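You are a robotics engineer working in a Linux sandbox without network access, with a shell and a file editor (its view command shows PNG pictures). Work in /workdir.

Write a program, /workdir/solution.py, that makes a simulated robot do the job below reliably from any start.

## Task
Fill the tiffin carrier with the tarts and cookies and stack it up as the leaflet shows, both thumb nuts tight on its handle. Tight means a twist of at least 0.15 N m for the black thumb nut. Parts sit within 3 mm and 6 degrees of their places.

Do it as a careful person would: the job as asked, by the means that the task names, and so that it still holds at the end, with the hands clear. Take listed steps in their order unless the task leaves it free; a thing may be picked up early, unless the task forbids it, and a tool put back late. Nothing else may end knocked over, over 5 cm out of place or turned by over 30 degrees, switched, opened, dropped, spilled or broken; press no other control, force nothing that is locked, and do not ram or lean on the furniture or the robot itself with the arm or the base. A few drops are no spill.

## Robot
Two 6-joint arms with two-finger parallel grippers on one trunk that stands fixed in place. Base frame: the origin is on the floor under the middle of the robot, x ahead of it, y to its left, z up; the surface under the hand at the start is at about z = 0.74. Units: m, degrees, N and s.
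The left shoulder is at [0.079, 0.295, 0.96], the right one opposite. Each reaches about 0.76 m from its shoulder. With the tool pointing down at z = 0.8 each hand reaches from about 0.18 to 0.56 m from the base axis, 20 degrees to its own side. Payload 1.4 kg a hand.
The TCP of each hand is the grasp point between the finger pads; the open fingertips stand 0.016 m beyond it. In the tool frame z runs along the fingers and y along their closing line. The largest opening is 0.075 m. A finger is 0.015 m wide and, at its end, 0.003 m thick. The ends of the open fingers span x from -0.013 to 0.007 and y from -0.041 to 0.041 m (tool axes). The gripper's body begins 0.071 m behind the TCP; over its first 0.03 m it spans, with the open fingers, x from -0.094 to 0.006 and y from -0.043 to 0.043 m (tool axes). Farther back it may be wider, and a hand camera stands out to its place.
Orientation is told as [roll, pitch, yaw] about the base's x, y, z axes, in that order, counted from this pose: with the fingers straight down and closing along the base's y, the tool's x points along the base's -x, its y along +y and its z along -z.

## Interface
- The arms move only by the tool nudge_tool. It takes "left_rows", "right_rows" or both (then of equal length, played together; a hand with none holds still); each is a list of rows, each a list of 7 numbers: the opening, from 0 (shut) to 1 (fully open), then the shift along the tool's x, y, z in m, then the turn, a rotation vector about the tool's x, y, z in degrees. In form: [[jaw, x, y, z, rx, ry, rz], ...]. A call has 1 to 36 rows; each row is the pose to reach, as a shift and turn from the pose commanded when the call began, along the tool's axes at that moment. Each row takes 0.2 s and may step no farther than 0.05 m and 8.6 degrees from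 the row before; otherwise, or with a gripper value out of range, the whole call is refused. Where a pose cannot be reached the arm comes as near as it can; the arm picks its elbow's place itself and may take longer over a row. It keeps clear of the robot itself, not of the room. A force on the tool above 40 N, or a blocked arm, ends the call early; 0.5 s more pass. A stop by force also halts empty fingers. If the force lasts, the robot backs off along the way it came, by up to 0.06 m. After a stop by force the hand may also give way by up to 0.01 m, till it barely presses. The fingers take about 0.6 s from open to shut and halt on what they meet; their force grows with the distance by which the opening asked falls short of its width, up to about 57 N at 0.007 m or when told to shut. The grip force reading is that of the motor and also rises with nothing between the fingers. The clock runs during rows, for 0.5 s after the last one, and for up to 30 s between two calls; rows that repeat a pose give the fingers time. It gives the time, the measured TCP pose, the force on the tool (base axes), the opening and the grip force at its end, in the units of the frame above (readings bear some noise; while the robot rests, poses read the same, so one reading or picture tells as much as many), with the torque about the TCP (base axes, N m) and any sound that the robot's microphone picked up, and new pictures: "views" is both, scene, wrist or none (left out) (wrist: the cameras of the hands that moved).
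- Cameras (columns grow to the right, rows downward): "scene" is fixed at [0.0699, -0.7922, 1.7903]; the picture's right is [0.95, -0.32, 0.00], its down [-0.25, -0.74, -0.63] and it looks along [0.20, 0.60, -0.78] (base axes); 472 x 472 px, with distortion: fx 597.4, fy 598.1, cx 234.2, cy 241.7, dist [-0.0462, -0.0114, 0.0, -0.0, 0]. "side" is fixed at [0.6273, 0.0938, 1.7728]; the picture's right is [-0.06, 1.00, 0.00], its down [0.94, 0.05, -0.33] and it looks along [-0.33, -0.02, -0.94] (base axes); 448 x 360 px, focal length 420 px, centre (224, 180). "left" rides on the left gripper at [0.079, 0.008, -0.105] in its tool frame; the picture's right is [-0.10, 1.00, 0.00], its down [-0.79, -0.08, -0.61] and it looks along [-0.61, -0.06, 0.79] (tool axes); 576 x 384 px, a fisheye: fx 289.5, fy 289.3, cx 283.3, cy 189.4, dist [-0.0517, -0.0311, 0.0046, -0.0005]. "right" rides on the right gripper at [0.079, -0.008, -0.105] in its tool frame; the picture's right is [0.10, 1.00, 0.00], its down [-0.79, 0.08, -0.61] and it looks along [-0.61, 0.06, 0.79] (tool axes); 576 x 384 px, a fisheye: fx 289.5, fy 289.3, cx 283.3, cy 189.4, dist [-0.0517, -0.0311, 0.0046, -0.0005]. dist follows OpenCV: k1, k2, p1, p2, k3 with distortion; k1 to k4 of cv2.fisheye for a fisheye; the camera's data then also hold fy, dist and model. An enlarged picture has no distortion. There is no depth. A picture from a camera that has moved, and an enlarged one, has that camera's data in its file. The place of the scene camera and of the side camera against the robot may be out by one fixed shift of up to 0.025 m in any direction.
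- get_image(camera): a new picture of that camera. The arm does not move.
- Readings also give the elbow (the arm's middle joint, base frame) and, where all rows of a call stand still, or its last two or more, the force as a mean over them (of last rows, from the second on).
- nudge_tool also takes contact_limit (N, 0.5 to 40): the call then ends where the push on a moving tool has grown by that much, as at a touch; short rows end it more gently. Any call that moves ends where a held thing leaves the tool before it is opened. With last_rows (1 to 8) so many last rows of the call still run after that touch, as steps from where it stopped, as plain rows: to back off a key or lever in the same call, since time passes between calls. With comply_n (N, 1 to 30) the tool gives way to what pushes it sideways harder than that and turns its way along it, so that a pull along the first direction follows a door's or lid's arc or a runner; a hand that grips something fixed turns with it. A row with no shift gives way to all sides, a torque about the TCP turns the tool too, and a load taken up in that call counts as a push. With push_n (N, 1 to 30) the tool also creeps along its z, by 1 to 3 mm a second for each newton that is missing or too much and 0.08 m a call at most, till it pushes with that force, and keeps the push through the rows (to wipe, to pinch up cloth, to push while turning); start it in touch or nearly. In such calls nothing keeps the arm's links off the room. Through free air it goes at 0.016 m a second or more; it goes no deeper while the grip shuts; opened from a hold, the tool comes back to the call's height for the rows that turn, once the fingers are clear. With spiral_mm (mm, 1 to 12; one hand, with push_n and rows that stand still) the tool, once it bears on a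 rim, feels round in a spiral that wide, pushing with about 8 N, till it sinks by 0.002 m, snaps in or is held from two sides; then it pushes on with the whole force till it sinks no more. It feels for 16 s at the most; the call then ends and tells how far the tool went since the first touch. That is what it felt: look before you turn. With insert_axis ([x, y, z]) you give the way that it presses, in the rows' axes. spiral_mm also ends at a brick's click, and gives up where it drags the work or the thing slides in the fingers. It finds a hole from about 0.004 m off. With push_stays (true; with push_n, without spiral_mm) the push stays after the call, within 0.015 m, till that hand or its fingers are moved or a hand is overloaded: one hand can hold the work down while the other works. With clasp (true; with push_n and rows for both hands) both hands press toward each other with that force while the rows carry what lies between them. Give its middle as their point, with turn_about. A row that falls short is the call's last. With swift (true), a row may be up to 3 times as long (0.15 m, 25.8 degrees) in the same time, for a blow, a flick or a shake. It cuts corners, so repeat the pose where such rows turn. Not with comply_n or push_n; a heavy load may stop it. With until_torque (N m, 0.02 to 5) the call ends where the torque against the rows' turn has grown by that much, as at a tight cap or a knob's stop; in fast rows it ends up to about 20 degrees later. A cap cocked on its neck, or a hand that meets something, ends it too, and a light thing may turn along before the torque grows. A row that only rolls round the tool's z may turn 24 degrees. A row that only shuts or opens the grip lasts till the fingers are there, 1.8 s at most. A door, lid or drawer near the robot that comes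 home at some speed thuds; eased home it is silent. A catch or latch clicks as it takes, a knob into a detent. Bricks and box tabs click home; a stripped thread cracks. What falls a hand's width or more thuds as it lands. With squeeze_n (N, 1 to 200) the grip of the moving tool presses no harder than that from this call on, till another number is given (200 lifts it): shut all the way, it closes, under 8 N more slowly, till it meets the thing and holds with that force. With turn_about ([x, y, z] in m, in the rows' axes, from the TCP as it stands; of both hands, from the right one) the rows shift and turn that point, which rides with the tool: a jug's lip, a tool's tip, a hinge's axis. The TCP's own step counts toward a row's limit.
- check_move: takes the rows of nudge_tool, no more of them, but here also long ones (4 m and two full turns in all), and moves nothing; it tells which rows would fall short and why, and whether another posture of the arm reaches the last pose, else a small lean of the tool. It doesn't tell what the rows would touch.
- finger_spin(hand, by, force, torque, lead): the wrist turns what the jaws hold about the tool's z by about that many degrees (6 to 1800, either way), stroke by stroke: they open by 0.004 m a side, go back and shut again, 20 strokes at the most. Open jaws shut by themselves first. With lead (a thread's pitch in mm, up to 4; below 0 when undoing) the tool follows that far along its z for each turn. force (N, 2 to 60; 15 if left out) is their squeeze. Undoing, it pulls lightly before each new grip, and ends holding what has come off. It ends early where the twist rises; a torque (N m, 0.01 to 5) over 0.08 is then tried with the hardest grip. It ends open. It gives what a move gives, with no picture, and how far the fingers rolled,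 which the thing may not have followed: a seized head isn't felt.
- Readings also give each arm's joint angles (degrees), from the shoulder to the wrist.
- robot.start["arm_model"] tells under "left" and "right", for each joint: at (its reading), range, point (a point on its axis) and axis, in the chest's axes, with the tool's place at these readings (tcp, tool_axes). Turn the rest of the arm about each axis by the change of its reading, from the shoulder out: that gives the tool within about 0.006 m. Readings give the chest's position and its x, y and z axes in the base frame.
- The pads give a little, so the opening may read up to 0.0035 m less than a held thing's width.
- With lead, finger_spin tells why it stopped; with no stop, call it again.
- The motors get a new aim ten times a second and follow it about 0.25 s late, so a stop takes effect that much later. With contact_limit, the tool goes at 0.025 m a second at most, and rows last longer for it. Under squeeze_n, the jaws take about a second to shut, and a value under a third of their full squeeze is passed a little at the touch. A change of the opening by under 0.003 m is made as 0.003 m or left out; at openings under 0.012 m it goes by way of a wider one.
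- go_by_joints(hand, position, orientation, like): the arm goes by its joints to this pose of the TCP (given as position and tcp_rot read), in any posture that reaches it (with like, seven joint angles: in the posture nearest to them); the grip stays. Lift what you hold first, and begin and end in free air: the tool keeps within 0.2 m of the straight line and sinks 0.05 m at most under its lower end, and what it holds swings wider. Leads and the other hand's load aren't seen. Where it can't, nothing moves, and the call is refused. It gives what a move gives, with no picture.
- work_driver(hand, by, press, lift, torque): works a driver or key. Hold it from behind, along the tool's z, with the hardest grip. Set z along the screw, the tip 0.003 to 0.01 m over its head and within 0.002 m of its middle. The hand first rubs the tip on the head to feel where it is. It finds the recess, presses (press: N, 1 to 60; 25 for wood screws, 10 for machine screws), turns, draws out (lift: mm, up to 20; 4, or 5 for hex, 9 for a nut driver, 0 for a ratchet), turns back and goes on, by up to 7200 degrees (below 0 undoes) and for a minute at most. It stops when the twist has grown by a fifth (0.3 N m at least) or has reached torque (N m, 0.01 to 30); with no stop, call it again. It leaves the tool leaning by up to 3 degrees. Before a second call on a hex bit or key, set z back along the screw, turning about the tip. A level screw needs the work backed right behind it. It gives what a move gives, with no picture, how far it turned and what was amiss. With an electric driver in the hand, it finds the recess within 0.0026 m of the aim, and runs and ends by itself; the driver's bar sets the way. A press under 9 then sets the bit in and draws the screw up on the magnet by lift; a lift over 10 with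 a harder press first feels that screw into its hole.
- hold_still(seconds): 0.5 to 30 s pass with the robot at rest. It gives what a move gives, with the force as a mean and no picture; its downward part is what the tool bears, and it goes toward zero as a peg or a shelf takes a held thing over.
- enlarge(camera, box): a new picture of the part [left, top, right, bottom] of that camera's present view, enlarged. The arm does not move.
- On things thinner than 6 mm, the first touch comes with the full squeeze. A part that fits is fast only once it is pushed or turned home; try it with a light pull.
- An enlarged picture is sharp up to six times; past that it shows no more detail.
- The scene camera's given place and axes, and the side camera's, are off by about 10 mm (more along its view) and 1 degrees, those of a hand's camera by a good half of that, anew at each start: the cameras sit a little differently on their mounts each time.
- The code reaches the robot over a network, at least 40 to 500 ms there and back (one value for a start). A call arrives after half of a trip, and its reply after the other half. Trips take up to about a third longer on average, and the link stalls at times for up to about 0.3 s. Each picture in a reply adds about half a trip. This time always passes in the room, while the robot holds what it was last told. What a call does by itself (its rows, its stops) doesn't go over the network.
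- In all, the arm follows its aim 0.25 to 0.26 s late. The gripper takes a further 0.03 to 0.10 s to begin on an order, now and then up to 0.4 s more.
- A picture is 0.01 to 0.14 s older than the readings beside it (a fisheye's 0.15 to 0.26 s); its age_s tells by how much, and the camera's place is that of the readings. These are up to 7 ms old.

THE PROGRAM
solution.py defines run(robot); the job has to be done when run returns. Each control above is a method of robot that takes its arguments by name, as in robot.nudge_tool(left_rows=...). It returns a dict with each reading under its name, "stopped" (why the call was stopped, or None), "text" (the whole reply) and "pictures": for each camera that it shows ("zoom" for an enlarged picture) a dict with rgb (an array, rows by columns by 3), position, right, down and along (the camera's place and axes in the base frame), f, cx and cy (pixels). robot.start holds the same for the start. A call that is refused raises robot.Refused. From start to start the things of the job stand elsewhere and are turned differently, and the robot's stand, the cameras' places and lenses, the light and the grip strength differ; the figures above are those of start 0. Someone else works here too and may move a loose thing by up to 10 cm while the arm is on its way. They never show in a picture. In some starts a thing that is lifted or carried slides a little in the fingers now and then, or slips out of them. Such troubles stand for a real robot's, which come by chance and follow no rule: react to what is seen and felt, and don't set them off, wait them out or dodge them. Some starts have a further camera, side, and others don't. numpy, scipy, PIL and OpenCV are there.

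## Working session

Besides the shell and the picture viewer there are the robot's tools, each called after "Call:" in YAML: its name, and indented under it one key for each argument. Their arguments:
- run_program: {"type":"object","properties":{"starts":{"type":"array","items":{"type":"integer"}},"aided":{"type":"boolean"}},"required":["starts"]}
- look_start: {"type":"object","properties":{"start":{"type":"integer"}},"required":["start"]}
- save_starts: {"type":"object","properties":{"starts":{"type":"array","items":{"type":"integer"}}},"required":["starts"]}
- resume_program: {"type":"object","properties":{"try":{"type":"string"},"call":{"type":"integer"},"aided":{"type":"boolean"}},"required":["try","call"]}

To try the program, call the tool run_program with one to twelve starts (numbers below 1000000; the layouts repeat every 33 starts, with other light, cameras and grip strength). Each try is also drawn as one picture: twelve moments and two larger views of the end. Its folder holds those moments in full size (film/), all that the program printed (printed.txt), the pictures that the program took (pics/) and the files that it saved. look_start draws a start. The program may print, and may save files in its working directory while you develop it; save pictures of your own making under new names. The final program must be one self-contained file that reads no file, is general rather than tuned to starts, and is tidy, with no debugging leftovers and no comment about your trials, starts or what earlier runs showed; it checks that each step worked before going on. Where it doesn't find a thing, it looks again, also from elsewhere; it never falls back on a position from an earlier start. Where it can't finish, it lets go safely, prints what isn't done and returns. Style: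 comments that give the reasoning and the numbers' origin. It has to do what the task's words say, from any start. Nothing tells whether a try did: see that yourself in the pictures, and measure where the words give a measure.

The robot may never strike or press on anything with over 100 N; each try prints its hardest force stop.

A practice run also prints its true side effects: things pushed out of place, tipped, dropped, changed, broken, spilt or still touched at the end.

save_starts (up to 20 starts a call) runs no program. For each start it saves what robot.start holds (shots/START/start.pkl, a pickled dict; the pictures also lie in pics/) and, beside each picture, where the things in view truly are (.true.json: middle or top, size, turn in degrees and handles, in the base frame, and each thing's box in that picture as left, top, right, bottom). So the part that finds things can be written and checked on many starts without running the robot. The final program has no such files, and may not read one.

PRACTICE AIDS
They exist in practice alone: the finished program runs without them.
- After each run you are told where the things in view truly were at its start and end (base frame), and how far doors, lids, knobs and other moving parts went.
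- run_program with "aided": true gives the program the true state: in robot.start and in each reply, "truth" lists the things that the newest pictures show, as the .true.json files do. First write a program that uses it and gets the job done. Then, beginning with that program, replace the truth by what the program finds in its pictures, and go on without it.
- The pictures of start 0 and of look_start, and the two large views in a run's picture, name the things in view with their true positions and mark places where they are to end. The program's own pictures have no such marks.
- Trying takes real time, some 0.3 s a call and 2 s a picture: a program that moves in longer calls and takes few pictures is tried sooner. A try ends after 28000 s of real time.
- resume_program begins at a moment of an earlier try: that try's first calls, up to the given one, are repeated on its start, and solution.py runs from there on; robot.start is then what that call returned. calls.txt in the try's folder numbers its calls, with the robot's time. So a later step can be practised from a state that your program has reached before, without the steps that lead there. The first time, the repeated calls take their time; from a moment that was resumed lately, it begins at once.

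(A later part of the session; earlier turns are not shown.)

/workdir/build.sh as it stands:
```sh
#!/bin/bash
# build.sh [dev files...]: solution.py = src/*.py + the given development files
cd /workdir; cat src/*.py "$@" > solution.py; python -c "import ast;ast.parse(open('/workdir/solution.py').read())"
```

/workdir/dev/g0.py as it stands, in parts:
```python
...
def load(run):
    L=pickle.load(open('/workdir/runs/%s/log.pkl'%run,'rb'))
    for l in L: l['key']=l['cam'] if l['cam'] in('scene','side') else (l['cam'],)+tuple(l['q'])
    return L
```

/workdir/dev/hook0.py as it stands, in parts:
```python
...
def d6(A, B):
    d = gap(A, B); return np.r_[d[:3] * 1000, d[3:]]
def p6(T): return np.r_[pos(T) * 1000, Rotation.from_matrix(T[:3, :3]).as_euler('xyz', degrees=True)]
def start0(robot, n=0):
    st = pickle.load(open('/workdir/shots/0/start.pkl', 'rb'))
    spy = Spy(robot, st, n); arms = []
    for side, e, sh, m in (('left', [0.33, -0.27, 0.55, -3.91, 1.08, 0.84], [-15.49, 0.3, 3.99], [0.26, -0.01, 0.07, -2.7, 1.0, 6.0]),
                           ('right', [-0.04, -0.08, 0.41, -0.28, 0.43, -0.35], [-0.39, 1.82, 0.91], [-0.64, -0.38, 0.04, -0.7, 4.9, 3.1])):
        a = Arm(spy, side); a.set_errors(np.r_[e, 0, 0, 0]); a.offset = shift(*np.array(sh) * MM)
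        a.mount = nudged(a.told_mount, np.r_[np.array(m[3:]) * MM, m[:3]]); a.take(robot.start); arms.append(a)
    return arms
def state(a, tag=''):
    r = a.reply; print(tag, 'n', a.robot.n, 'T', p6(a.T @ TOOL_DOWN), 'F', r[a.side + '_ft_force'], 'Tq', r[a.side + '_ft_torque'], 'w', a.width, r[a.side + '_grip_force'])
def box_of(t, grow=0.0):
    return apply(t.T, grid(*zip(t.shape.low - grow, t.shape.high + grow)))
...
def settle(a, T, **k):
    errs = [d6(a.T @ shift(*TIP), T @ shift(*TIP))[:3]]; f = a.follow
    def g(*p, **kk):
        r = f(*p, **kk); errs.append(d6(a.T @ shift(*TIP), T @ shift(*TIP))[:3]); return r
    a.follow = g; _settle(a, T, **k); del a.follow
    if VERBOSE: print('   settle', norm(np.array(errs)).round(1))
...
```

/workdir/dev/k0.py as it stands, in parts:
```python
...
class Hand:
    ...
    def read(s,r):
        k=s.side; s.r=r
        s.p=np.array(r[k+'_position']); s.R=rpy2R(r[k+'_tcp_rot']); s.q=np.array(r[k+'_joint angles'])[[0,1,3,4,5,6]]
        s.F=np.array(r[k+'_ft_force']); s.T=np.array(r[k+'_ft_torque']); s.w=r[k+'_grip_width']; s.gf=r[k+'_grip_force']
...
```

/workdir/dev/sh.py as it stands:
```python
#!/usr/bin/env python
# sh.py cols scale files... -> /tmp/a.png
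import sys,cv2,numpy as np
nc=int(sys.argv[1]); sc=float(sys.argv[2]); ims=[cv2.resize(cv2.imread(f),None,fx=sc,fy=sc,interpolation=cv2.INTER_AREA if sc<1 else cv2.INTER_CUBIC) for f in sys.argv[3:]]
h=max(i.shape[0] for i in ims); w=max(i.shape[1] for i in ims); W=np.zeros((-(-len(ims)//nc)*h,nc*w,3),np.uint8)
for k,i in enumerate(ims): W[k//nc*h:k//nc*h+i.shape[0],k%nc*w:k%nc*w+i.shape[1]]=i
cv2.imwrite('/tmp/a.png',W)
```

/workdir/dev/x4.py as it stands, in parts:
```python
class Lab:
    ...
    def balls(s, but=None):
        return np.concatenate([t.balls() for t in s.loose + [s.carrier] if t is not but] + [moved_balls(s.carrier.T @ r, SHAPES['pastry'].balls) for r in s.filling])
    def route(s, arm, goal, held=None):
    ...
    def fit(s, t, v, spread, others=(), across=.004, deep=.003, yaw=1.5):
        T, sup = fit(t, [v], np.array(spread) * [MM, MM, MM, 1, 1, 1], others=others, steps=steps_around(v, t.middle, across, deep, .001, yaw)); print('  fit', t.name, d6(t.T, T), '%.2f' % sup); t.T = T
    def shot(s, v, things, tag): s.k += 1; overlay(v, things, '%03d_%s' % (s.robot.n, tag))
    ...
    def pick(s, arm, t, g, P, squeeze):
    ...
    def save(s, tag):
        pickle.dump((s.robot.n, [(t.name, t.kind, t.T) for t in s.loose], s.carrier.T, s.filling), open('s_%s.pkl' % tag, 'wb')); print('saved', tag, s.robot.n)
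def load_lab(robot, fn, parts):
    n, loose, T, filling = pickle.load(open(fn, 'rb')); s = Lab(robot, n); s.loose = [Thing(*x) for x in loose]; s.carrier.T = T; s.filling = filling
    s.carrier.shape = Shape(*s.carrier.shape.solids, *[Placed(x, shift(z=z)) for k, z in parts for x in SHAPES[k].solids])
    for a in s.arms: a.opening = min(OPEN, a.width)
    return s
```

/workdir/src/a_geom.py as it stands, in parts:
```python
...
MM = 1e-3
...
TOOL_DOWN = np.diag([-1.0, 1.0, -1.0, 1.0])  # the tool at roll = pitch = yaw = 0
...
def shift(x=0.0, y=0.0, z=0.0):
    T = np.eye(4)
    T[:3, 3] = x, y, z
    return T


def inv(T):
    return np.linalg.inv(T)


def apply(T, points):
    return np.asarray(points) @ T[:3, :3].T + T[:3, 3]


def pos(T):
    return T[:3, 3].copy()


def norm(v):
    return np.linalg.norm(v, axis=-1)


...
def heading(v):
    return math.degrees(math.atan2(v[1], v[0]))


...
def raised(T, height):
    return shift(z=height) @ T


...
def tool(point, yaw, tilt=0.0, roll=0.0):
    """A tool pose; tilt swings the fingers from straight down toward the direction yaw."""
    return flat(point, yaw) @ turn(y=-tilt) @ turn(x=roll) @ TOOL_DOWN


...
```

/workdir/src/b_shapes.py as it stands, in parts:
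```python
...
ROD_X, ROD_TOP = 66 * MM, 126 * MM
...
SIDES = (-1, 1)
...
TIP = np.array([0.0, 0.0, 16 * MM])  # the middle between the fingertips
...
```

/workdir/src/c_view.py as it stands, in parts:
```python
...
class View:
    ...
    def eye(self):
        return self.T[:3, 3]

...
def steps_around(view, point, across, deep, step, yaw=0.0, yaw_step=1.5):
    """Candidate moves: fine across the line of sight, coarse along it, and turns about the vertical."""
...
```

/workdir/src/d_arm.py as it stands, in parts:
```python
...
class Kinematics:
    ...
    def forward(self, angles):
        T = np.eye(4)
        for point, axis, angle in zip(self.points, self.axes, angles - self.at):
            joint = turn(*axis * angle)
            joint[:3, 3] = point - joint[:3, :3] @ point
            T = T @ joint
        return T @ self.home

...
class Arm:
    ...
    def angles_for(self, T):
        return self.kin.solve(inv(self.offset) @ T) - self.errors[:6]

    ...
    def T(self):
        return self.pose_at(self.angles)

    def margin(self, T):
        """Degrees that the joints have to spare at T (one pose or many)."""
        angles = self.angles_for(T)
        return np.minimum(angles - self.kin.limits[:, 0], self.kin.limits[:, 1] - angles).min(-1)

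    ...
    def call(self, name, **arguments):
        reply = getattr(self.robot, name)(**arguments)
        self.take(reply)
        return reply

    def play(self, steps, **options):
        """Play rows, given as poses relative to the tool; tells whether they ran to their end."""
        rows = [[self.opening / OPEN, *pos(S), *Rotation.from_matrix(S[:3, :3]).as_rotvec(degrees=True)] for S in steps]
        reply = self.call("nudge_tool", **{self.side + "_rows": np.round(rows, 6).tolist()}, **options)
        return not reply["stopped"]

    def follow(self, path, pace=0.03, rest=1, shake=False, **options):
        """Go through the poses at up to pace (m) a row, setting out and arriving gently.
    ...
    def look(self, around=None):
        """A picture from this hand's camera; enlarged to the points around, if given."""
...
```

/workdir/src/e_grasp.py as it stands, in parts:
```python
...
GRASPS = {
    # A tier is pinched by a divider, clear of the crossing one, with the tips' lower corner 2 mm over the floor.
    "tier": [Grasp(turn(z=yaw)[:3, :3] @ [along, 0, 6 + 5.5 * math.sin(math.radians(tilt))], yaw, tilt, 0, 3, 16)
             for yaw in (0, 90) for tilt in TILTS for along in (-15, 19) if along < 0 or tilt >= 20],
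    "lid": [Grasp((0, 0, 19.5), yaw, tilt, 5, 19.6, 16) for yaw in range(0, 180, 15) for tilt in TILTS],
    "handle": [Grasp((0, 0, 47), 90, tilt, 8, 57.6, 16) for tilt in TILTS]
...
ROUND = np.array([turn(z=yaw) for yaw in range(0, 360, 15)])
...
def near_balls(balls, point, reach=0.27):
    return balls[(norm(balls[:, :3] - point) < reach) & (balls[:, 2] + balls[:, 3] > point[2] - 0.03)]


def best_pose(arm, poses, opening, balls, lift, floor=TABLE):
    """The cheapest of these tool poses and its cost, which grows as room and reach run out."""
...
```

View /tmp/a.png

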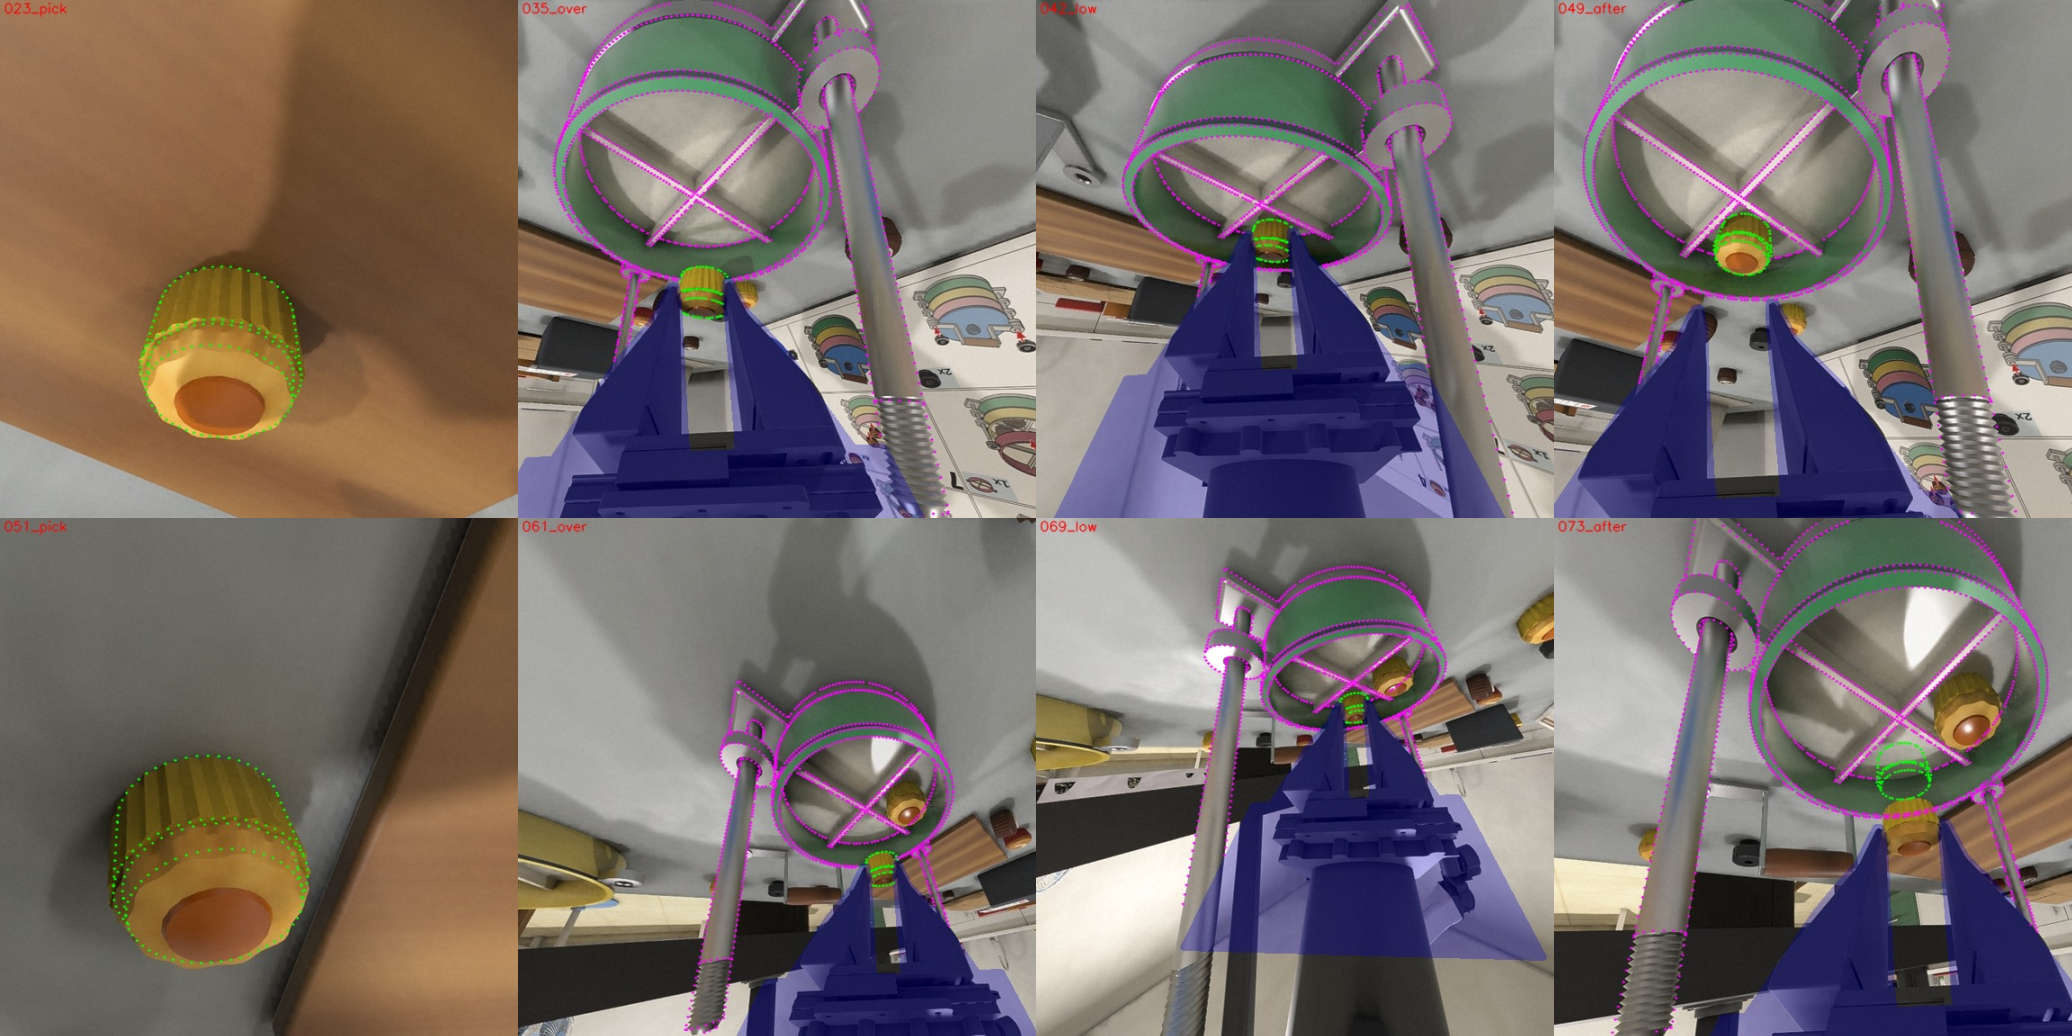

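```bash
cd /workdir && python - <<'E'
import json,collections,numpy as np
d=json.load(open('shots/0/pics/000_scene.true.json'))
print({k:v for k,v in d.items() if k!='things'})
for t in d['things'][:20]: print(t)
E
```

```text
{'time_s': 0.0}
{'name': 'tiffin carrier base', 'centre': [0.44, 0.05, 0.803], 'size': [0.15, 0.11, 0.126], 'yaw': -90.0, 'tilt': 0, 'foot_top_z': [0.74, 0.866], 'box': [251, 160, 300, 244]}
{'name': 'green tiffin tier', 'centre': [0.304, 0.433, 0.755], 'size': [0.149, 0.11, 0.03], 'yaw': 18.0, 'tilt': 0, 'foot_top_z': [0.74, 0.77]}
{'name': 'baked pineapple tart', 'centre': [0.394, -0.184, 0.759], 'size': [0.029, 0.029, 0.021], 'yaw': 106.0, 'tilt': 0, 'foot_top_z': [0.748, 0.769], 'box': [287, 293, 302, 309]}
{'name': 'baked pineapple tart', 'centre': [0.228, -0.188, 0.751], 'size': [0.029, 0.029, 0.021], 'yaw': -98.0, 'tilt': 0, 'foot_top_z': [0.74, 0.761], 'box': [209, 318, 225, 335]}
{'name': 'baked pineapple tart', 'centre': [0.243, 0.108, 0.751], 'size': [0.029, 0.029, 0.021], 'yaw': -37.0, 'tilt': 0, 'foot_top_z': [0.74, 0.761], 'box': [179, 212, 193, 226]}
{'name': 'baked pineapple tart', 'centre': [0.553, -0.034, 0.751], 'size': [0.029, 0.029, 0.021], 'yaw': 155.0, 'tilt': 0, 'foot_top_z': [0.74, 0.761], 'box': [329, 225, 342, 239]}
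{'name': 'yellow tiffin tier', 'centre': [0.262, 0.234, 0.755], 'size': [0.149, 0.11, 0.03], 'yaw': -75.0, 'tilt': 0, 'foot_top_z': [0.74, 0.77], 'box': [189, 160, 203, 197]}
{'name': 'chocolate tart', 'centre': [0.506, -0.097, 0.754], 'size': [0.029, 0.029, 0.021], 'yaw': -96.0, 'tilt': 81, 'foot_top_z': [0.734, 0.775], 'box': [321, 250, 334, 264]}
{'name': 'chocolate tart', 'centre': [0.554, 0.081, 0.751], 'size': [0.029, 0.029, 0.021], 'yaw': -48.0, 'tilt': 0, 'foot_top_z': [0.74, 0.761], 'box': [310, 190, 322, 203]}
{'name': 'chocolate tart', 'centre': [0.627, -0.234, 0.751], 'size': [0.029, 0.029, 0.021], 'yaw': 127.0, 'tilt': 0, 'foot_top_z': [0.74, 0.761], 'box': [401, 286, 415, 301]}
{'name': 'chocolate tart', 'centre': [0.33, -0.331, 0.751], 'size': [0.029, 0.029, 0.021], 'yaw': -125.0, 'tilt': 0, 'foot_top_z': [0.74, 0.761], 'box': [283, 366, 300, 383]}
{'name': 'pink tiffin tier', 'centre': [0.497, 0.372, 0.755], 'size': [0.149, 0.11, 0.03], 'yaw': 0.0, 'tilt': 0, 'foot_top_z': [0.74, 0.77], 'box': [253, 108, 281, 140]}
{'name': 'cashew cookie', 'centre': [0.253, -0.009, 0.751], 'size': [0.029, 0.029, 0.021], 'yaw': 142.0, 'tilt': 0, 'foot_top_z': [0.74, 0.761], 'box': [198, 248, 212, 263]}
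{'name': 'cashew cookie', 'centre': [0.51, -0.17, 0.751], 'size': [0.029, 0.029, 0.021], 'yaw': 29.0, 'tilt': 0, 'foot_top_z': [0.74, 0.761], 'box': [336, 277, 350, 292]}
{'name': 'cashew cookie', 'centre': [0.276, -0.278, 0.751], 'size': [0.029, 0.029, 0.021], 'yaw': 82.0, 'tilt': 0, 'foot_top_z': [0.74, 0.761], 'box': [247, 350, 263, 367]}
{'name': 'cashew cookie', 'centre': [0.27, -0.337, 0.751], 'size': [0.029, 0.029, 0.021], 'yaw': -170.0, 'tilt': 0, 'foot_top_z': [0.74, 0.761], 'box': [254, 378, 271, 395]}
```

```bash
cd /workdir && cat > dev/x6.py <<'E'
def nut_view(s, arm, t, tag, spread=(2,2,2,4,4,1)):
    rod = apply(s.carrier.T, [[ROD_X*k, 0, .126] for k in SIDES]); rod = rod[norm(rod - t.middle).argmin()]
    v = arm.look(np.r_[box_of(t, .012), [rod, rod - [0, 0, .04]]])
    w = arm.look()
    s.fit(s.carrier, w, [4, 4, 4, .7, .7, 1.5], [t], .005, .006); s.fit(t, v, spread, [s.carrier], yaw=0); s.shot(v, [t, s.carrier], tag); s.shot(w, [t, s.carrier], tag + 'w')
    print('  rel', p6(inv(s.carrier.T) @ t.T))
def run(robot):
    s = load_lab(robot, '/workdir/runs/012_start0/s_handle.pkl', [('tier',.008),('tier',.038),('tier',.068),('lid',.098),('handle',.1055)])
    L, R = s.arms
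    t = [t for t in s.loose if t.name == 'nut'][0]
    g = GRASPS['nut'][0]
    c0, P0 = best_pose(L, t.T @ ROUND @ g.T, g.opening, near_balls(s.balls(t), pos(t.T)), .05); print(c0, p6(P0 @ TOOL_DOWN))
    held = s.pick(L, t, g, P0, 200)
    rod = apply(s.carrier.T, [-ROD_X, 0, ROD_TOP]); print(rod)
    P = tool(rod + [0, 0, .015 + .0235], 0); print(L.margin(P), L.angles_for(P))
    s.route(L, P, t)
    for k in range(2):
        t.T = L.T @ held; nut_view(s, L, t, 'over'); held = inv(L.T) @ t.T; print('held', p6(held @ TOOL_DOWN))
        rod = apply(s.carrier.T, [-ROD_X, 0, ROD_TOP])
        P = tool([0, 0, 0], 0); P[:3, 3] = rod + [0, 0, .003] - pos(P @ held)
        L.settle(P)
    t.T = L.T @ held; nut_view(s, L, t, 'low'); state(L, 'low'); s.save('over')
    z = L.T[2, 3]; L.follow([raised(L.T, -.009)], pace=.002); print('sank', z - L.T[2, 3]); state(L, 'down')
    t.T = L.T @ held; nut_view(s, L, t, 'down'); s.save('down')
    r = L.call('finger_spin', hand='left', by=360, force=15, lead=1.0); print(r['text']); state(L, 'spun')
    nut_view(s, L, t, 'spun'); s.save('spun')
E
./build.sh dev/hook0.py dev/x4.py dev/x6.py
```

```text
(no output)
```

Call:
resume_program:
  try: "012_start0"
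  call: 155

```text
start 0: the program ran to its end; ended at 522 s after 25 calls; force stops 0; side effects: tiffin handle is still touched; picture: runs/013_start0/film.png
truly, at the start (base frame, m): tiffin carrier base middle [0.44, 0.05, 0.803], turned -90.0 degrees; green tiffin tier middle [0.304, 0.433, 0.755], turned 18.0 degrees; baked pineapple tart middle [0.394, -0.184, 0.759], turned 106.0 degrees; baked pineapple tart middle [0.228, -0.188, 0.751], turned -98.0 degrees; baked pineapple tart middle [0.243, 0.108, 0.751], turned -37.0 degrees; baked pineapple tart middle [0.553, -0.034, 0.751], turned 155.0 degrees; yellow tiffin tier middle [0.262, 0.234, 0.755], turned -75.0 degrees; chocolate tart middle [0.506, -0.097, 0.754], turned -96.0 degrees; chocolate tart middle [0.554, 0.081, 0.751], turned -48.0 degrees; chocolate tart middle [0.627, -0.234, 0.751], turned 127.0 degrees; chocolate tart middle [0.33, -0.331, 0.751], turned -125.0 degrees; pink tiffin tier middle [0.497, 0.372, 0.755], turned 0.0 degrees; cashew cookie middle [0.253, -0.009, 0.751], turned 142.0 degrees; cashew cookie middle [0.51, -0.17, 0.751], turned 29.0 degrees; cashew cookie middle [0.276, -0.278, 0.751], turned 82.0 degrees; cashew cookie middle [0.27, -0.337, 0.751], turned -170.0 degrees
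truly, at the end (base frame, m): tiffin carrier base middle [0.418, 0.045, 0.803], turned -108.0 degrees; green tiffin tier middle [0.418, 0.045, 0.763], turned -108.0 degrees; baked pineapple tart middle [0.43, 0.017, 0.763], turned 88.0 degrees; baked pineapple tart middle [0.243, 0.108, 0.751], turned -37.0 degrees; baked pineapple tart middle [0.553, -0.034, 0.751], turned 155.0 degrees; yellow tiffin tier middle [0.418, 0.045, 0.793], turned -108.0 degrees; chocolate tart middle [0.506, -0.097, 0.754], turned -96.0 degrees; chocolate tart middle [0.554, 0.081, 0.751], turned -48.0 degrees; chocolate tart middle [0.627, -0.234, 0.751], turned 127.0 degrees; chocolate tart middle [0.33, -0.331, 0.751], turned -125.0 degrees; pink tiffin tier middle [0.418, 0.045, 0.823], turned -108.0 degrees; cashew cookie middle [0.253, -0.009, 0.751], turned 142.0 degrees; cashew cookie middle [0.51, -0.17, 0.751], turned 29.0 degrees; cashew cookie middle [0.276, -0.278, 0.751], turned 82.0 degrees; cashew cookie middle [0.27, -0.337, 0.751], turned -170.0 degrees; blue tiffin lid middle [0.418, 0.045, 0.852], turned 72.0 degrees
54.04 765.16   0.05  -0.29 -45.  ] F [-0.7, -0.4, -0.5] Tq [0.01, 0.0, -0.02] w 0.0227 57.2
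lifted n 163 T [251.08  54.4  805.21  -0.05  -0.49 -45.09] F [-0.4, 0.2, -0.8] Tq [0.01, -0.01, 0.0] w 0.0227 56.9
[0.44 0.12 0.87]
2.9412726963290936 [22.15 52.49 46.09 85.06 88.92 21.64]
  fit carrier [-3.69 -2.31 -0.77 -0.85  0.24  0.44] 0.57
  fit nut [-0.74 -0.2  -0.97 -0.82 -0.32 -0.  ] 0.76
  rel [-65.79   4.41 143.95  -0.35   0.25 134.93]
held [  0.59  -0.31  23.6    0.86   0.38 -44.95]
   settle [15.6  1.4  3.3  2.6  0.6]
  fit carrier [-0.28  0.    0.28 -0.07  0.05 -0.1 ] 0.59
  fit nut [ 0.16 -0.06 -0.08  0.1  -0.07  0.  ] 0.76
  rel [-66.25   0.42 129.04  -0.1   -0.02 134.83]
held [  0.44  -0.37  23.67   0.83   0.26 -44.95]
   settle [0.5]
  fit carrier [-0.01  0.01  0.02 -0.03  0.   -0.05] 0.58
  fit nut [ 0.11 -0.01 -0.14  0.03 -0.09  0.  ] 0.75
  rel [-66.16   0.48 128.91  -0.12  -0.13 134.88]
low n 174 T [441.14 117.03 893.74   0.06  -0.07  -0.03] F [6.7, -2.7, 0.5] Tq [0.03, 0.05, 0.01] w 0.0227 56.8
saved over 174
sank 0.005773988449977674
down n 175 T [440.9  115.9  887.96   0.05  -0.17  -0.13] F [0.6, -0.7, 0.6] Tq [0.03, 0.05, -0.02] w 0.0227 56.6
  fit carrier [-0.08 -0.58 -0.36  0.04 -0.03  0.11] 0.59
  fit nut [ 0.44  0.31  0.04 -0.11 -0.1   0.  ] 0.75
  rel [-66.09   0.86 123.62  -0.31  -0.05 134.67]
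saved down 177
  [178 finger_spin] fingers rolled: 123.0 | strokes: 7
t: 521.1
left_position: [0.4435, 0.1183, 0.8794]
left_tcp_rot: [-1.7, -2.6, -144.3]
left_ft_force: [1.8, -1.5, -0.3]
left_mean force: [1.3, -0.96, 0.16]
left_ft_torque: [0.04, 0.02, 0.0]
left_grip_width: 0.0561
left_grip_force: 0.1
left_joint angles: [30.1, 34.6, 0.0, 82.0, 66.0, 88.4, -114.2]
left_elbow: [0.2071, 0.2149, 1.177]
right_position: [0.2025, -0.4715, 0.9718]
right_tcp_rot: [-0.1, 0.1, -50.3]
right_ft_force: [-0.4, 0.5, -0.3]
right_mean force: [-0.19, 0.17, -0.04]
right_ft_torque: [-0.02, 0.0, 0.0]
right_grip_width: 0.0652
right_grip_force: 0.0
right_joint angles: [-50.2, -1.0, 0.0, 107.4, 73.6, 90.1, 0.0]
right_elbow: [0.0699, -0.3118, 1.2239]
chest position: [0.0001, -0.0001, 0.96]
chest axes: [[1.0, 0.0, 0.0], [0.0, 1.0, 0.0], [0.0, 0.0, 1.0]]
fingers rolled: 123.0
strokes: 7
spun n 178 T [ 440.25  112.54  884.51    1.17   -0.14 -143.87] F [1.8, -1.5, -0.3] Tq [0.04, 0.02, 0.0] w 0.0561 0.1
  fit carrier [-5.17 -4.65 -2.53 -0.46  0.09 -0.67] 0.16
  fit nut [-2.29 -6.42 -0.78  2.6  -1.24 -0.01] 0.63
  rel [-63.3    2.81 125.85   0.93  -3.15 135.25]
saved spun 180
```

```bash
cd /workdir/runs/013_start0 && ls . film && head -20 printed.txt | cut -c1-200; tail -12 calls.txt | cut -c1-200; python ../../dev/sh.py 4 0.8 o_*pick.jpg o_174_low.jpg o_174_loww.jpg o_177_down.jpg o_180_spun.jpg o_180_spunw.jpg film/$(ls film | tail -1) film/$(ls film | tail -3 | head -1)
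```

```text
.:
calls.txt
film
film.png
o_158_pick.jpg
o_166_over.jpg
o_166_overw.jpg
o_172_over.jpg
o_172_overw.jpg
o_174_low.jpg
o_174_loww.jpg
o_177_down.jpg
o_177_downw.jpg
o_180_spun.jpg
o_180_spunw.jpg
pics
printed.txt
s_down.pkl
s_over.pkl
s_spun.pkl
solution.py

film:
00_0s.png
01_26s.png
02_52s.png
03_72s.png
04_99s.png
05_130s.png
06_171s.png
07_214s.png
08_269s.png
09_319s.png
10_400s.png
11_522s.png
0.0011538201166626013 [254.   55.  763.5   0.    0.  -45. ]
  fit nut [-2.55 -1.22  2.53 -0.22 -0.22 -0.05] 0.75
   settle [1.2]
   settle [1.7 0.9]
gripped n 162 T [251.33  54.04 765.16   0.05  -0.29 -45.  ] F [-0.7, -0.4, -0.5] Tq [0.01, 0.0, -0.02] w 0.0227 57.2
lifted n 163 T [251.08  54.4  805.21  -0.05  -0.49 -45.09] F [-0.4, 0.2, -0.8] Tq [0.01, -0.01, 0.0] w 0.0227 56.9
[0.44 0.12 0.87]
2.9412726963290936 [22.15 52.49 46.09 85.06 88.92 21.64]
  fit carrier [-3.69 -2.31 -0.77 -0.85  0.24  0.44] 0.57
  fit nut [-0.74 -0.2  -0.97 -0.82 -0.32 -0.  ] 0.76
  rel [-65.79   4.41 143.95  -0.35   0.25 134.93]
held [  0.59  -0.31  23.6    0.86   0.38 -44.95]
   settle [15.6  1.4  3.3  2.6  0.6]
  fit carrier [-0.28  0.    0.28 -0.07  0.05 -0.1 ] 0.59
  fit nut [ 0.16 -0.06 -0.08  0.1  -0.07  0.  ] 0.76
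  rel [-66.25   0.42 129.04  -0.1   -0.02 134.83]
held [  0.44  -0.37  23.67   0.83   0.26 -44.95]
   settle [0.5]
  fit carrier [-0.01  0.01  0.02 -0.03  0.   -0.05] 0.58
  fit nut [ 0.11 -0.01 -0.14  0.03 -0.09  0.  ] 0.75
169 449.5 s nudge_tool
170 452.3 s nudge_tool
171 452.5 s enlarge
172 453.0 s get_image
173 454.2 s enlarge
174 454.6 s get_image
175 457.8 s nudge_tool
176 458.1 s enlarge
177 458.5 s get_image
178 521.1 s finger_spin
179 521.4 s enlarge
180 521.8 s get_image
```

View /tmp/a.png

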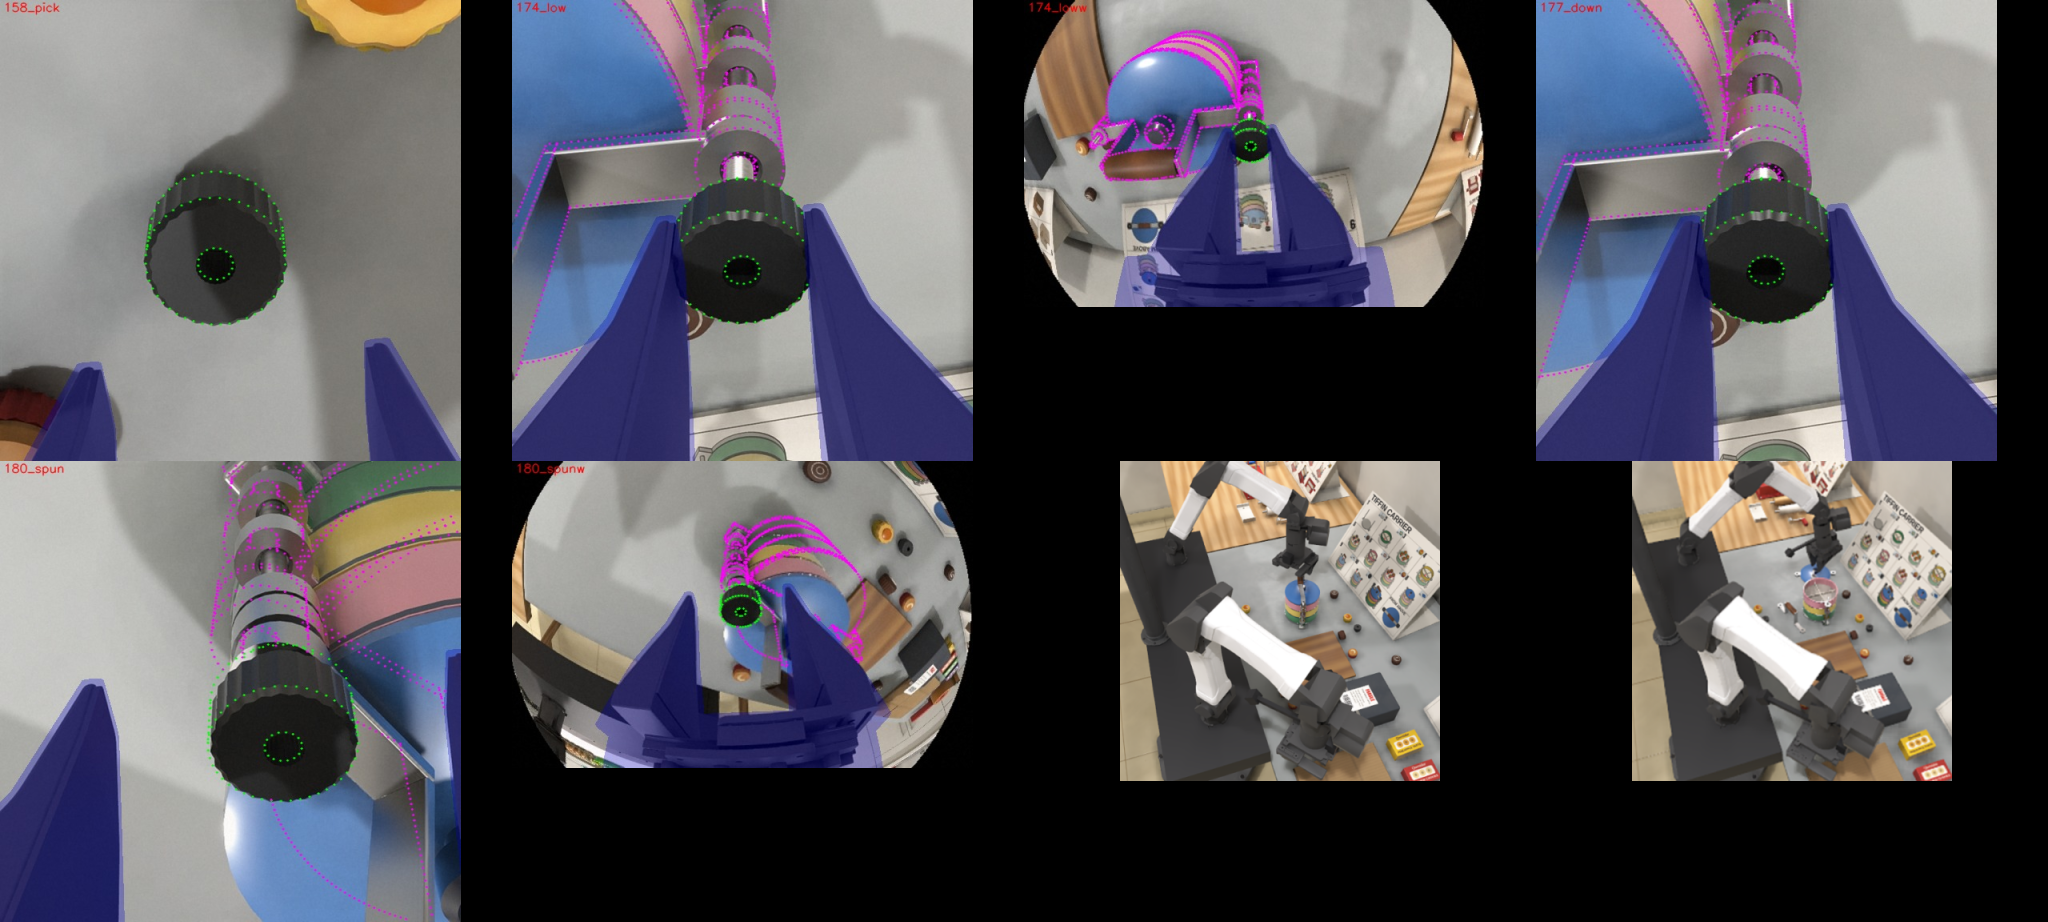

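```bash
cd /workdir && python - <<'E'
import pickle
s=pickle.load(open('shots/0/start.pkl','rb')); print(s['arm_model']['left']['range'])
E
cat > dev/x6.py <<'E'
VERBOSE = False
def nut_view(s, arm, t, tag, spread=(2,2,2,4,4,1), show=True):
    rod = apply(s.carrier.T, [[ROD_X*k, 0, .126] for k in SIDES]); rod = rod[norm(rod - t.middle).argmin()]
    v = arm.look(np.r_[box_of(t, .012), box_of(s.carrier)])
    for th, sp, o, kw in ((s.carrier, [4, 4, 4, .7, .7, 1.5], [t], (.005, .006, .001, 3)), (t, spread, [s.carrier], (.004, .003, .001, 0))):
        th.T, th.sup = fit(th, [v], np.array(sp) * [MM, MM, MM, 1, 1, 1], others=o, steps=steps_around(v, th.middle, *kw))
    if show: s.shot(v, [t, s.carrier], tag)
    print(tag, arm.robot.n, 'rel', p6(inv(s.carrier.T) @ t.T)[:5], 'car', p6(s.carrier.T)[[0, 1, 2, 5]], '%.2f %.2f' % (s.carrier.sup, t.sup), 'in hand', (pos(inv(arm.T) @ t.T @ shift(z=.0115)) * 1000))
def at_nut(point, yaw, tilt): return tool(point + [0, 0, .0115], yaw, tilt) @ shift(z=4 * MM - TIP[2])
def stroke(arm, point, ya, yb, tilt, squeeze, drop=0, **kw):
    n = math.ceil(abs(ya - yb) / 8); H = [arm.kin.forward(arm.angles_for(at_nut(point - [0, 0, drop * k / n], y, tilt))) for k, y in enumerate(np.linspace(ya, yb, n + 1))]
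    arm.opening = 0; arm.play([np.eye(4)] + [inv(H[0]) @ T for T in H[1:] + H[-1:]], squeeze_n=squeeze, **kw)
    r = arm.reply; tq = np.array(r[arm.side + '_ft_torque']); F = r[arm.side + '_ft_force']
    print('  turned to %.1f' % heading(-arm.T[:3, 0]), 'tz %.3f t6 %.3f' % (tq[2], tq @ arm.read[:3, 2]), 'F', F, 'w', arm.width, r[arm.side + '_grip_force'], 'off', d6(at_nut(point, yb, tilt) @ shift(z=.012), arm.T @ shift(z=.012))[:3])
    arm.opening = .032; arm.play([np.eye(4)] + [inv(H[-1]) @ raised(T, -drop * k / n) for k, T in enumerate(H[-2::-1] + H[:1])])
def run(robot):
    s = load_lab(robot, '/workdir/runs/012_start0/s_handle.pkl', [('tier',.008),('tier',.038),('tier',.068),('lid',.098),('handle',.1055)])
    L, R = s.arms
    t = [t for t in s.loose if t.name == 'nut'][0]
    g = GRASPS['nut'][2]; tilt = 20; ya, yb = 45, -35
    c0, P0 = best_pose(L, t.T @ ROUND @ g.T, g.opening, near_balls(s.balls(t), pos(t.T)), .05); print(c0, p6(P0 @ TOOL_DOWN))
    held = s.pick(L, t, g, P0, 200)
    rod = lambda: apply(s.carrier.T, [-ROD_X, 0, ROD_TOP])
    P = at_nut(rod() + [0, 0, .012], ya, tilt); print(L.margin(P), L.margin(at_nut(rod(), yb, tilt)))
    s.route(L, P, t)
    for k in range(2):
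        t.T = L.T @ held; nut_view(s, L, t, 'over'); held = inv(L.T) @ t.T
        P = at_nut(rod(), ya, tilt); P[:3, 3] += rod() + [0, 0, .003] - pos(P @ held)
        L.settle(P)
    z = L.T[2, 3]; L.follow([raised(L.T, -.008)], pace=.002); print('sank', z - L.T[2, 3]); state(L, 'down')
    t.T = L.T @ held; nut_view(s, L, t, 'down'); s.loose.remove(t); s.loose.append(t); s.save('down')
    for k in range(12):
        stroke(L, pos(t.T), ya, yb, tilt, 12, .0002)
        if k % 3 == 2 or k == 0:
            nut_view(s, L, t, 'spun', (1, 1, 2, 1, 1, 1)); L.settle(at_nut(pos(t.T), ya, tilt), within=.001)
    s.save('spun')
E
./build.sh dev/hook0.py dev/x4.py dev/x6.py
```

```text
[[-148.0, 173.0], [-88.0, 118.0], [0.0, 0.0], [2.0, 175.0], [-88.0, 88.0], [2.0, 178.0], [-118.0, 118.0]]
```

Call:
resume_program:
  try: "012_start0"
  call: 155

```text
start 0: the program ran to its end; ended at 599 s after 65 calls; force stops 0; side effects: none; picture: runs/014_start0/film.png
truly, at the start (base frame, m): tiffin carrier base middle [0.44, 0.05, 0.803], turned -90.0 degrees; green tiffin tier middle [0.304, 0.433, 0.755], turned 18.0 degrees; baked pineapple tart middle [0.394, -0.184, 0.759], turned 106.0 degrees; baked pineapple tart middle [0.228, -0.188, 0.751], turned -98.0 degrees; baked pineapple tart middle [0.243, 0.108, 0.751], turned -37.0 degrees; baked pineapple tart middle [0.553, -0.034, 0.751], turned 155.0 degrees; yellow tiffin tier middle [0.262, 0.234, 0.755], turned -75.0 degrees; chocolate tart middle [0.506, -0.097, 0.754], turned -96.0 degrees; chocolate tart middle [0.554, 0.081, 0.751], turned -48.0 degrees; chocolate tart middle [0.627, -0.234, 0.751], turned 127.0 degrees; chocolate tart middle [0.33, -0.331, 0.751], turned -125.0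 degrees; pink tiffin tier middle [0.497, 0.372, 0.755], turned 0.0 degrees; cashew cookie middle [0.253, -0.009, 0.751], turned 142.0 degrees; cashew cookie middle [0.51, -0.17, 0.751], turned 29.0 degrees; cashew cookie middle [0.276, -0.278, 0.751], turned 82.0 degrees; cashew cookie middle [0.27, -0.337, 0.751], turned -170.0 degrees
truly, at the end (base frame, m): tiffin carrier base middle [0.44, 0.05, 0.803], turned -90.0 degrees; green tiffin tier middle [0.441, 0.05, 0.763], turned -90.0 degrees; baked pineapple tart middle [0.243, 0.108, 0.751], turned -37.0 degrees; baked pineapple tart middle [0.553, -0.034, 0.751], turned 155.0 degrees; yellow tiffin tier middle [0.441, 0.05, 0.793], turned -90.0 degrees; chocolate tart middle [0.506, -0.097, 0.754], turned -96.0 degrees; chocolate tart middle [0.554, 0.081, 0.751], turned -48.0 degrees; chocolate tart middle [0.627, -0.234, 0.751], turned 127.0 degrees; chocolate tart middle [0.33, -0.331, 0.751], turned -125.0 degrees; pink tiffin tier middle [0.441, 0.05, 0.823], turned -90.0 degrees; cashew cookie middle [0.51, -0.17, 0.751], turned 29.0 degrees; cashew cookie middle [0.276, -0.278, 0.751], turned 82.0 degrees; cashew cookie middle [0.27, -0.337, 0.751], turned -170.0 degrees; blue tiffin lid middle [0.44, 0.05, 0.852], turned 90.0 degrees; tiffin handle middle [0.44, 0.05, 0.875], turned -90.0 degrees; black thumb nut middle [0.566, -0.083, 0.749], turned 13.0 degrees
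ped n 169 T [250.03  56.83 781.47  -0.48 -20.28 -45.16] F [2.0, -2.5, 6.7] Tq [0.84, 0.85, -0.09] w 0.0 43.4
lifted n 170 T [249.81  57.18 816.14  -0.7  -20.39 -44.75] F [0.2, 0.7, -1.9] Tq [-0.03, -0.03, -0.04] w 0.0 43.5
21.03205708613568 41.5298014214701
over 172 rel [-63.65   5.41 121.43   1.42   0.14] car [440.85  52.64 741.74 -90.26] 0.68 0.14 in hand [ 4.57 -2.56 26.26]
over 176 rel [-65.93  -1.8  128.46   0.61   0.28] car [441.51  53.2  741.62 -90.2 ] 0.70 0.16 in hand [ 5.   -1.48 26.38]
sank 0.007146727076893233
down n 181 T [436.46 115.7  903.25  -0.15 -20.02  45.  ] F [-1.0, -1.1, -0.1] Tq [0.01, 0.01, -0.02] w 0.0 43.7
down 182 rel [-65.39   1.6  124.37   0.5    0.87] car [440.85  52.86 741.59 -90.22] 0.68 0.15 in hand [ 4.01 -1.46 25.87]
saved down 182
  turned to -34.7 tz 0.030 t6 -0.021 F [0.6, -0.6, 0.7] w 0.0 43.9 off [-2.45 -0.3   9.19]
spun 185 rel [-66.3    2.25 125.67   0.59   0.93] car [440.61  52.15 741.7  -90.32] 0.69 0.13 in hand [ 2.77 -3.35 22.78]
  turned to -34.7 tz 0.090 t6 -0.057 F [-6.3, 0.7, -1.2] w 0.0 32.6 off [-0.61 -0.13 -2.29]
  turned to -35.0 tz 0.060 t6 -0.060 F [-0.8, -0.6, 1.1] w 0.0 10.6 off [ 0.34 -0.03 -1.71]
spun 193 rel [-66.42   2.39 126.65   0.59   0.9 ] car [440.65  52.07 741.61 -90.33] 0.70 0.17 in hand [-0.58  0.2  12.02]
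  turned to -34.5 tz 0.010 t6 -0.005 F [-0.1, -0.3, -1.2] w 0.0 11.1 off [-1.22  0.2  -3.14]
  turned to -34.7 tz 0.030 t6 -0.035 F [0.1, -1.2, 0.5] w 0.0 12.0 off [-0.43  0.2  -3.44]
  turned to -34.8 tz 0.050 t6 -0.042 F [0.1, -0.7, 0.0] w 0.0 32.4 off [-0.85  0.4  -3.88]
spun 200 rel [-66.68   2.78 128.08   0.63   0.99] car [440.56  52.06 741.69 -90.32] 0.70 0.16 in hand [-1.5  -1.35  9.76]
  turned to -35.0 tz 0.030 t6 -0.017 F [1.3, -0.8, 0.4] w 0.0008 0.0 off [ 1.36  0.34 -0.07]
  turned to -35.3 tz 0.050 t6 -0.045 F [0.5, -0.6, 0.8] w 0.0 13.2 off [ 0.24  0.12 -0.88]
  turned to -35.1 tz 0.020 t6 -0.010 F [0.5, 0.0, 0.4] w 0.0 11.7 off [ 1.05  0.15 -1.09]
spun 210 rel [-65.78   2.44 127.23   0.65   0.98] car [440.92  52.82 741.79 -90.29] 0.70 0.17 in hand [ 1.09 -0.14 14.36]
  turned to -35.1 tz 0.030 t6 -0.024 F [0.7, -1.0, 0.6] w 0.0 7.4 off [-0.27 -0.97 -2.36]
  turned to -34.9 tz 0.020 t6 -0.021 F [-0.1, -0.1, 1.0] w 0.0 11.4 off [-0.58 -1.06 -2.19]
  turned to -35.0 tz 0.030 t6 -0.021 F [0.2, -1.5, -0.8] w 0.0 11.2 off [-0.58 -1.28 -2.66]
spun 219 rel [-66.5    2.52 128.11   0.64   0.96] car [440.77  52.13 741.64 -90.42] 0.70 0.14 in hand [-0.63  0.26 10.86]
saved spun 220
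```

```bash
cd /workdir; cat runs/014_start0/printed.txt | cut -c1-200 | head -24
```

```text
0.0009535762687977634 [251.1   57.9  762.78   0.   -20.   -45.  ]
  fit nut [-1.91 -1.73  2.51 -0.48  0.04  0.  ] 0.77
  [161 nudge_tool] left hand out of reach, approached as far as the arm can: row 2 (row 2: the arm would meet the robot's body; short by 0.004 m and 1.0 degrees)
  [162 nudge_tool] left hand out of reach, approached as far as the arm can: row 1 (row 1: the arm would meet the robot's body; short by 0.003 m and 1.0 degrees)
  [163 nudge_tool] left hand out of reach, approached as far as the arm can: row 2 (row 2: the arm would meet the robot's body; short by 0.004 m and 1.0 degrees)
  [164 nudge_tool] left hand out of reach, approached as far as the arm can: row 1 (row 1: the arm would meet the robot's body; short by 0.004 m and 0.0 degrees)
  [165 nudge_tool] left hand out of reach, approached as far as the arm can: row 1 (row 1: the arm would meet the robot's body; short by 0.008 m and 0.0 degrees)
  [166 nudge_tool] left hand out of reach, approached as far as the arm can: row 1 (row 1: the arm would meet the robot's body; short by 0.011 m and 0.0 degrees)
  [167 nudge_tool] left hand out of reach, approached as far as the arm can: row 1 (row 1: the arm would meet the robot's body; short by 0.011 m and 0.0 degrees)
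  [168 nudge_tool] left hand out of reach, approached as far as the arm can: row 1 (row 1: the arm would meet the robot's body; short by 0.01 m and 0.0 degrees)
gripped n 169 T [250.03  56.83 781.47  -0.48 -20.28 -45.16] F [2.0, -2.5, 6.7] Tq [0.84, 0.85, -0.09] w 0.0 43.4
lifted n 170 T [249.81  57.18 816.14  -0.7  -20.39 -44.75] F [0.2, 0.7, -1.9] Tq [-0.03, -0.03, -0.04] w 0.0 43.5
21.03205708613568 41.5298014214701
over 172 rel [-63.65   5.41 121.43   1.42   0.14] car [440.85  52.64 741.74 -90.26] 0.68 0.14 in hand [ 4.57 -2.56 26.26]
over 176 rel [-65.93  -1.8  128.46   0.61   0.28] car [441.51  53.2  741.62 -90.2 ] 0.70 0.16 in hand [ 5.   -1.48 26.38]
sank 0.007146727076893233
down n 181 T [436.46 115.7  903.25  -0.15 -20.02  45.  ] F [-1.0, -1.1, -0.1] Tq [0.01, 0.01, -0.02] w 0.0 43.7
down 182 rel [-65.39   1.6  124.37   0.5    0.87] car [440.85  52.86 741.59 -90.22] 0.68 0.15 in hand [ 4.01 -1.46 25.87]
saved down 182
  turned to -34.7 tz 0.030 t6 -0.021 F [0.6, -0.6, 0.7] w 0.0 43.9 off [-2.45 -0.3   9.19]
spun 185 rel [-66.3    2.25 125.67   0.59   0.93] car [440.61  52.15 741.7  -90.32] 0.69 0.13 in hand [ 2.77 -3.35 22.78]
  turned to -34.7 tz 0.090 t6 -0.057 F [-6.3, 0.7, -1.2] w 0.0 32.6 off [-0.61 -0.13 -2.29]
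  turned to -35.0 tz 0.060 t6 -0.060 F [-0.8, -0.6, 1.1] w 0.0 10.6 off [ 0.34 -0.03 -1.71]
spun 193 rel [-66.42   2.39 126.65   0.59   0.9 ] car [440.65  52.07 741.61 -90.33] 0.70 0.17 in hand [-0.58  0.2  12.02]
```

```bash
cd /workdir && cat > dev/x7.py <<'E'
def run(robot):
    L, R = start0(robot); rb = robot
    def ok(arm, T):
        # go there in read frame by a high way
        hi = T.copy(); hi[2, 3] = max(T[2, 3], .9)
        rows = [[1, *pos(S), *Rotation.from_matrix(S[:3, :3]).as_rotvec(degrees=True)] for S in (inv(arm.read) @ P for P in (T,))]
        r = rb.check_move(**{arm.side + '_rows': np.round(rows, 5).tolist()}); return r
    r = ok(L, tool([.22, .05, .76], 0, 20)); print(r.keys()); print(r['text'][:600])
    r = ok(L, tool([.32, .05, .76], 0, 20)); print(r['text'][:600])
    out = []
    for y in (0., .15, .3, .42):
        for z in (.76, .79, .83, .88):
            for yaw, tilt in ((0, 0), (0, 20), (0, 40), (-90 if y < .3 else 90, 0), (-90 if y < .3 else 90, 30), (-170, 0)):
                if yaw == -170 and y > .1: continue
                a, b = .10, .42; why = None
                for _ in range(6):
                    m = (a + b) / 2; T = tool([m, y, z], yaw, tilt); t = ok(L, T)['text']
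                    if 'body' in t or 'other arm' in t or 'itself' in t: a = m; why = t
                    else: b = m
                out.append((y, z, yaw, tilt, a, b, why))
    pickle.dump(out, open('body.pkl', 'wb'))
E
./build.sh dev/hook0.py dev/x7.py
```

```text
(no output)
```

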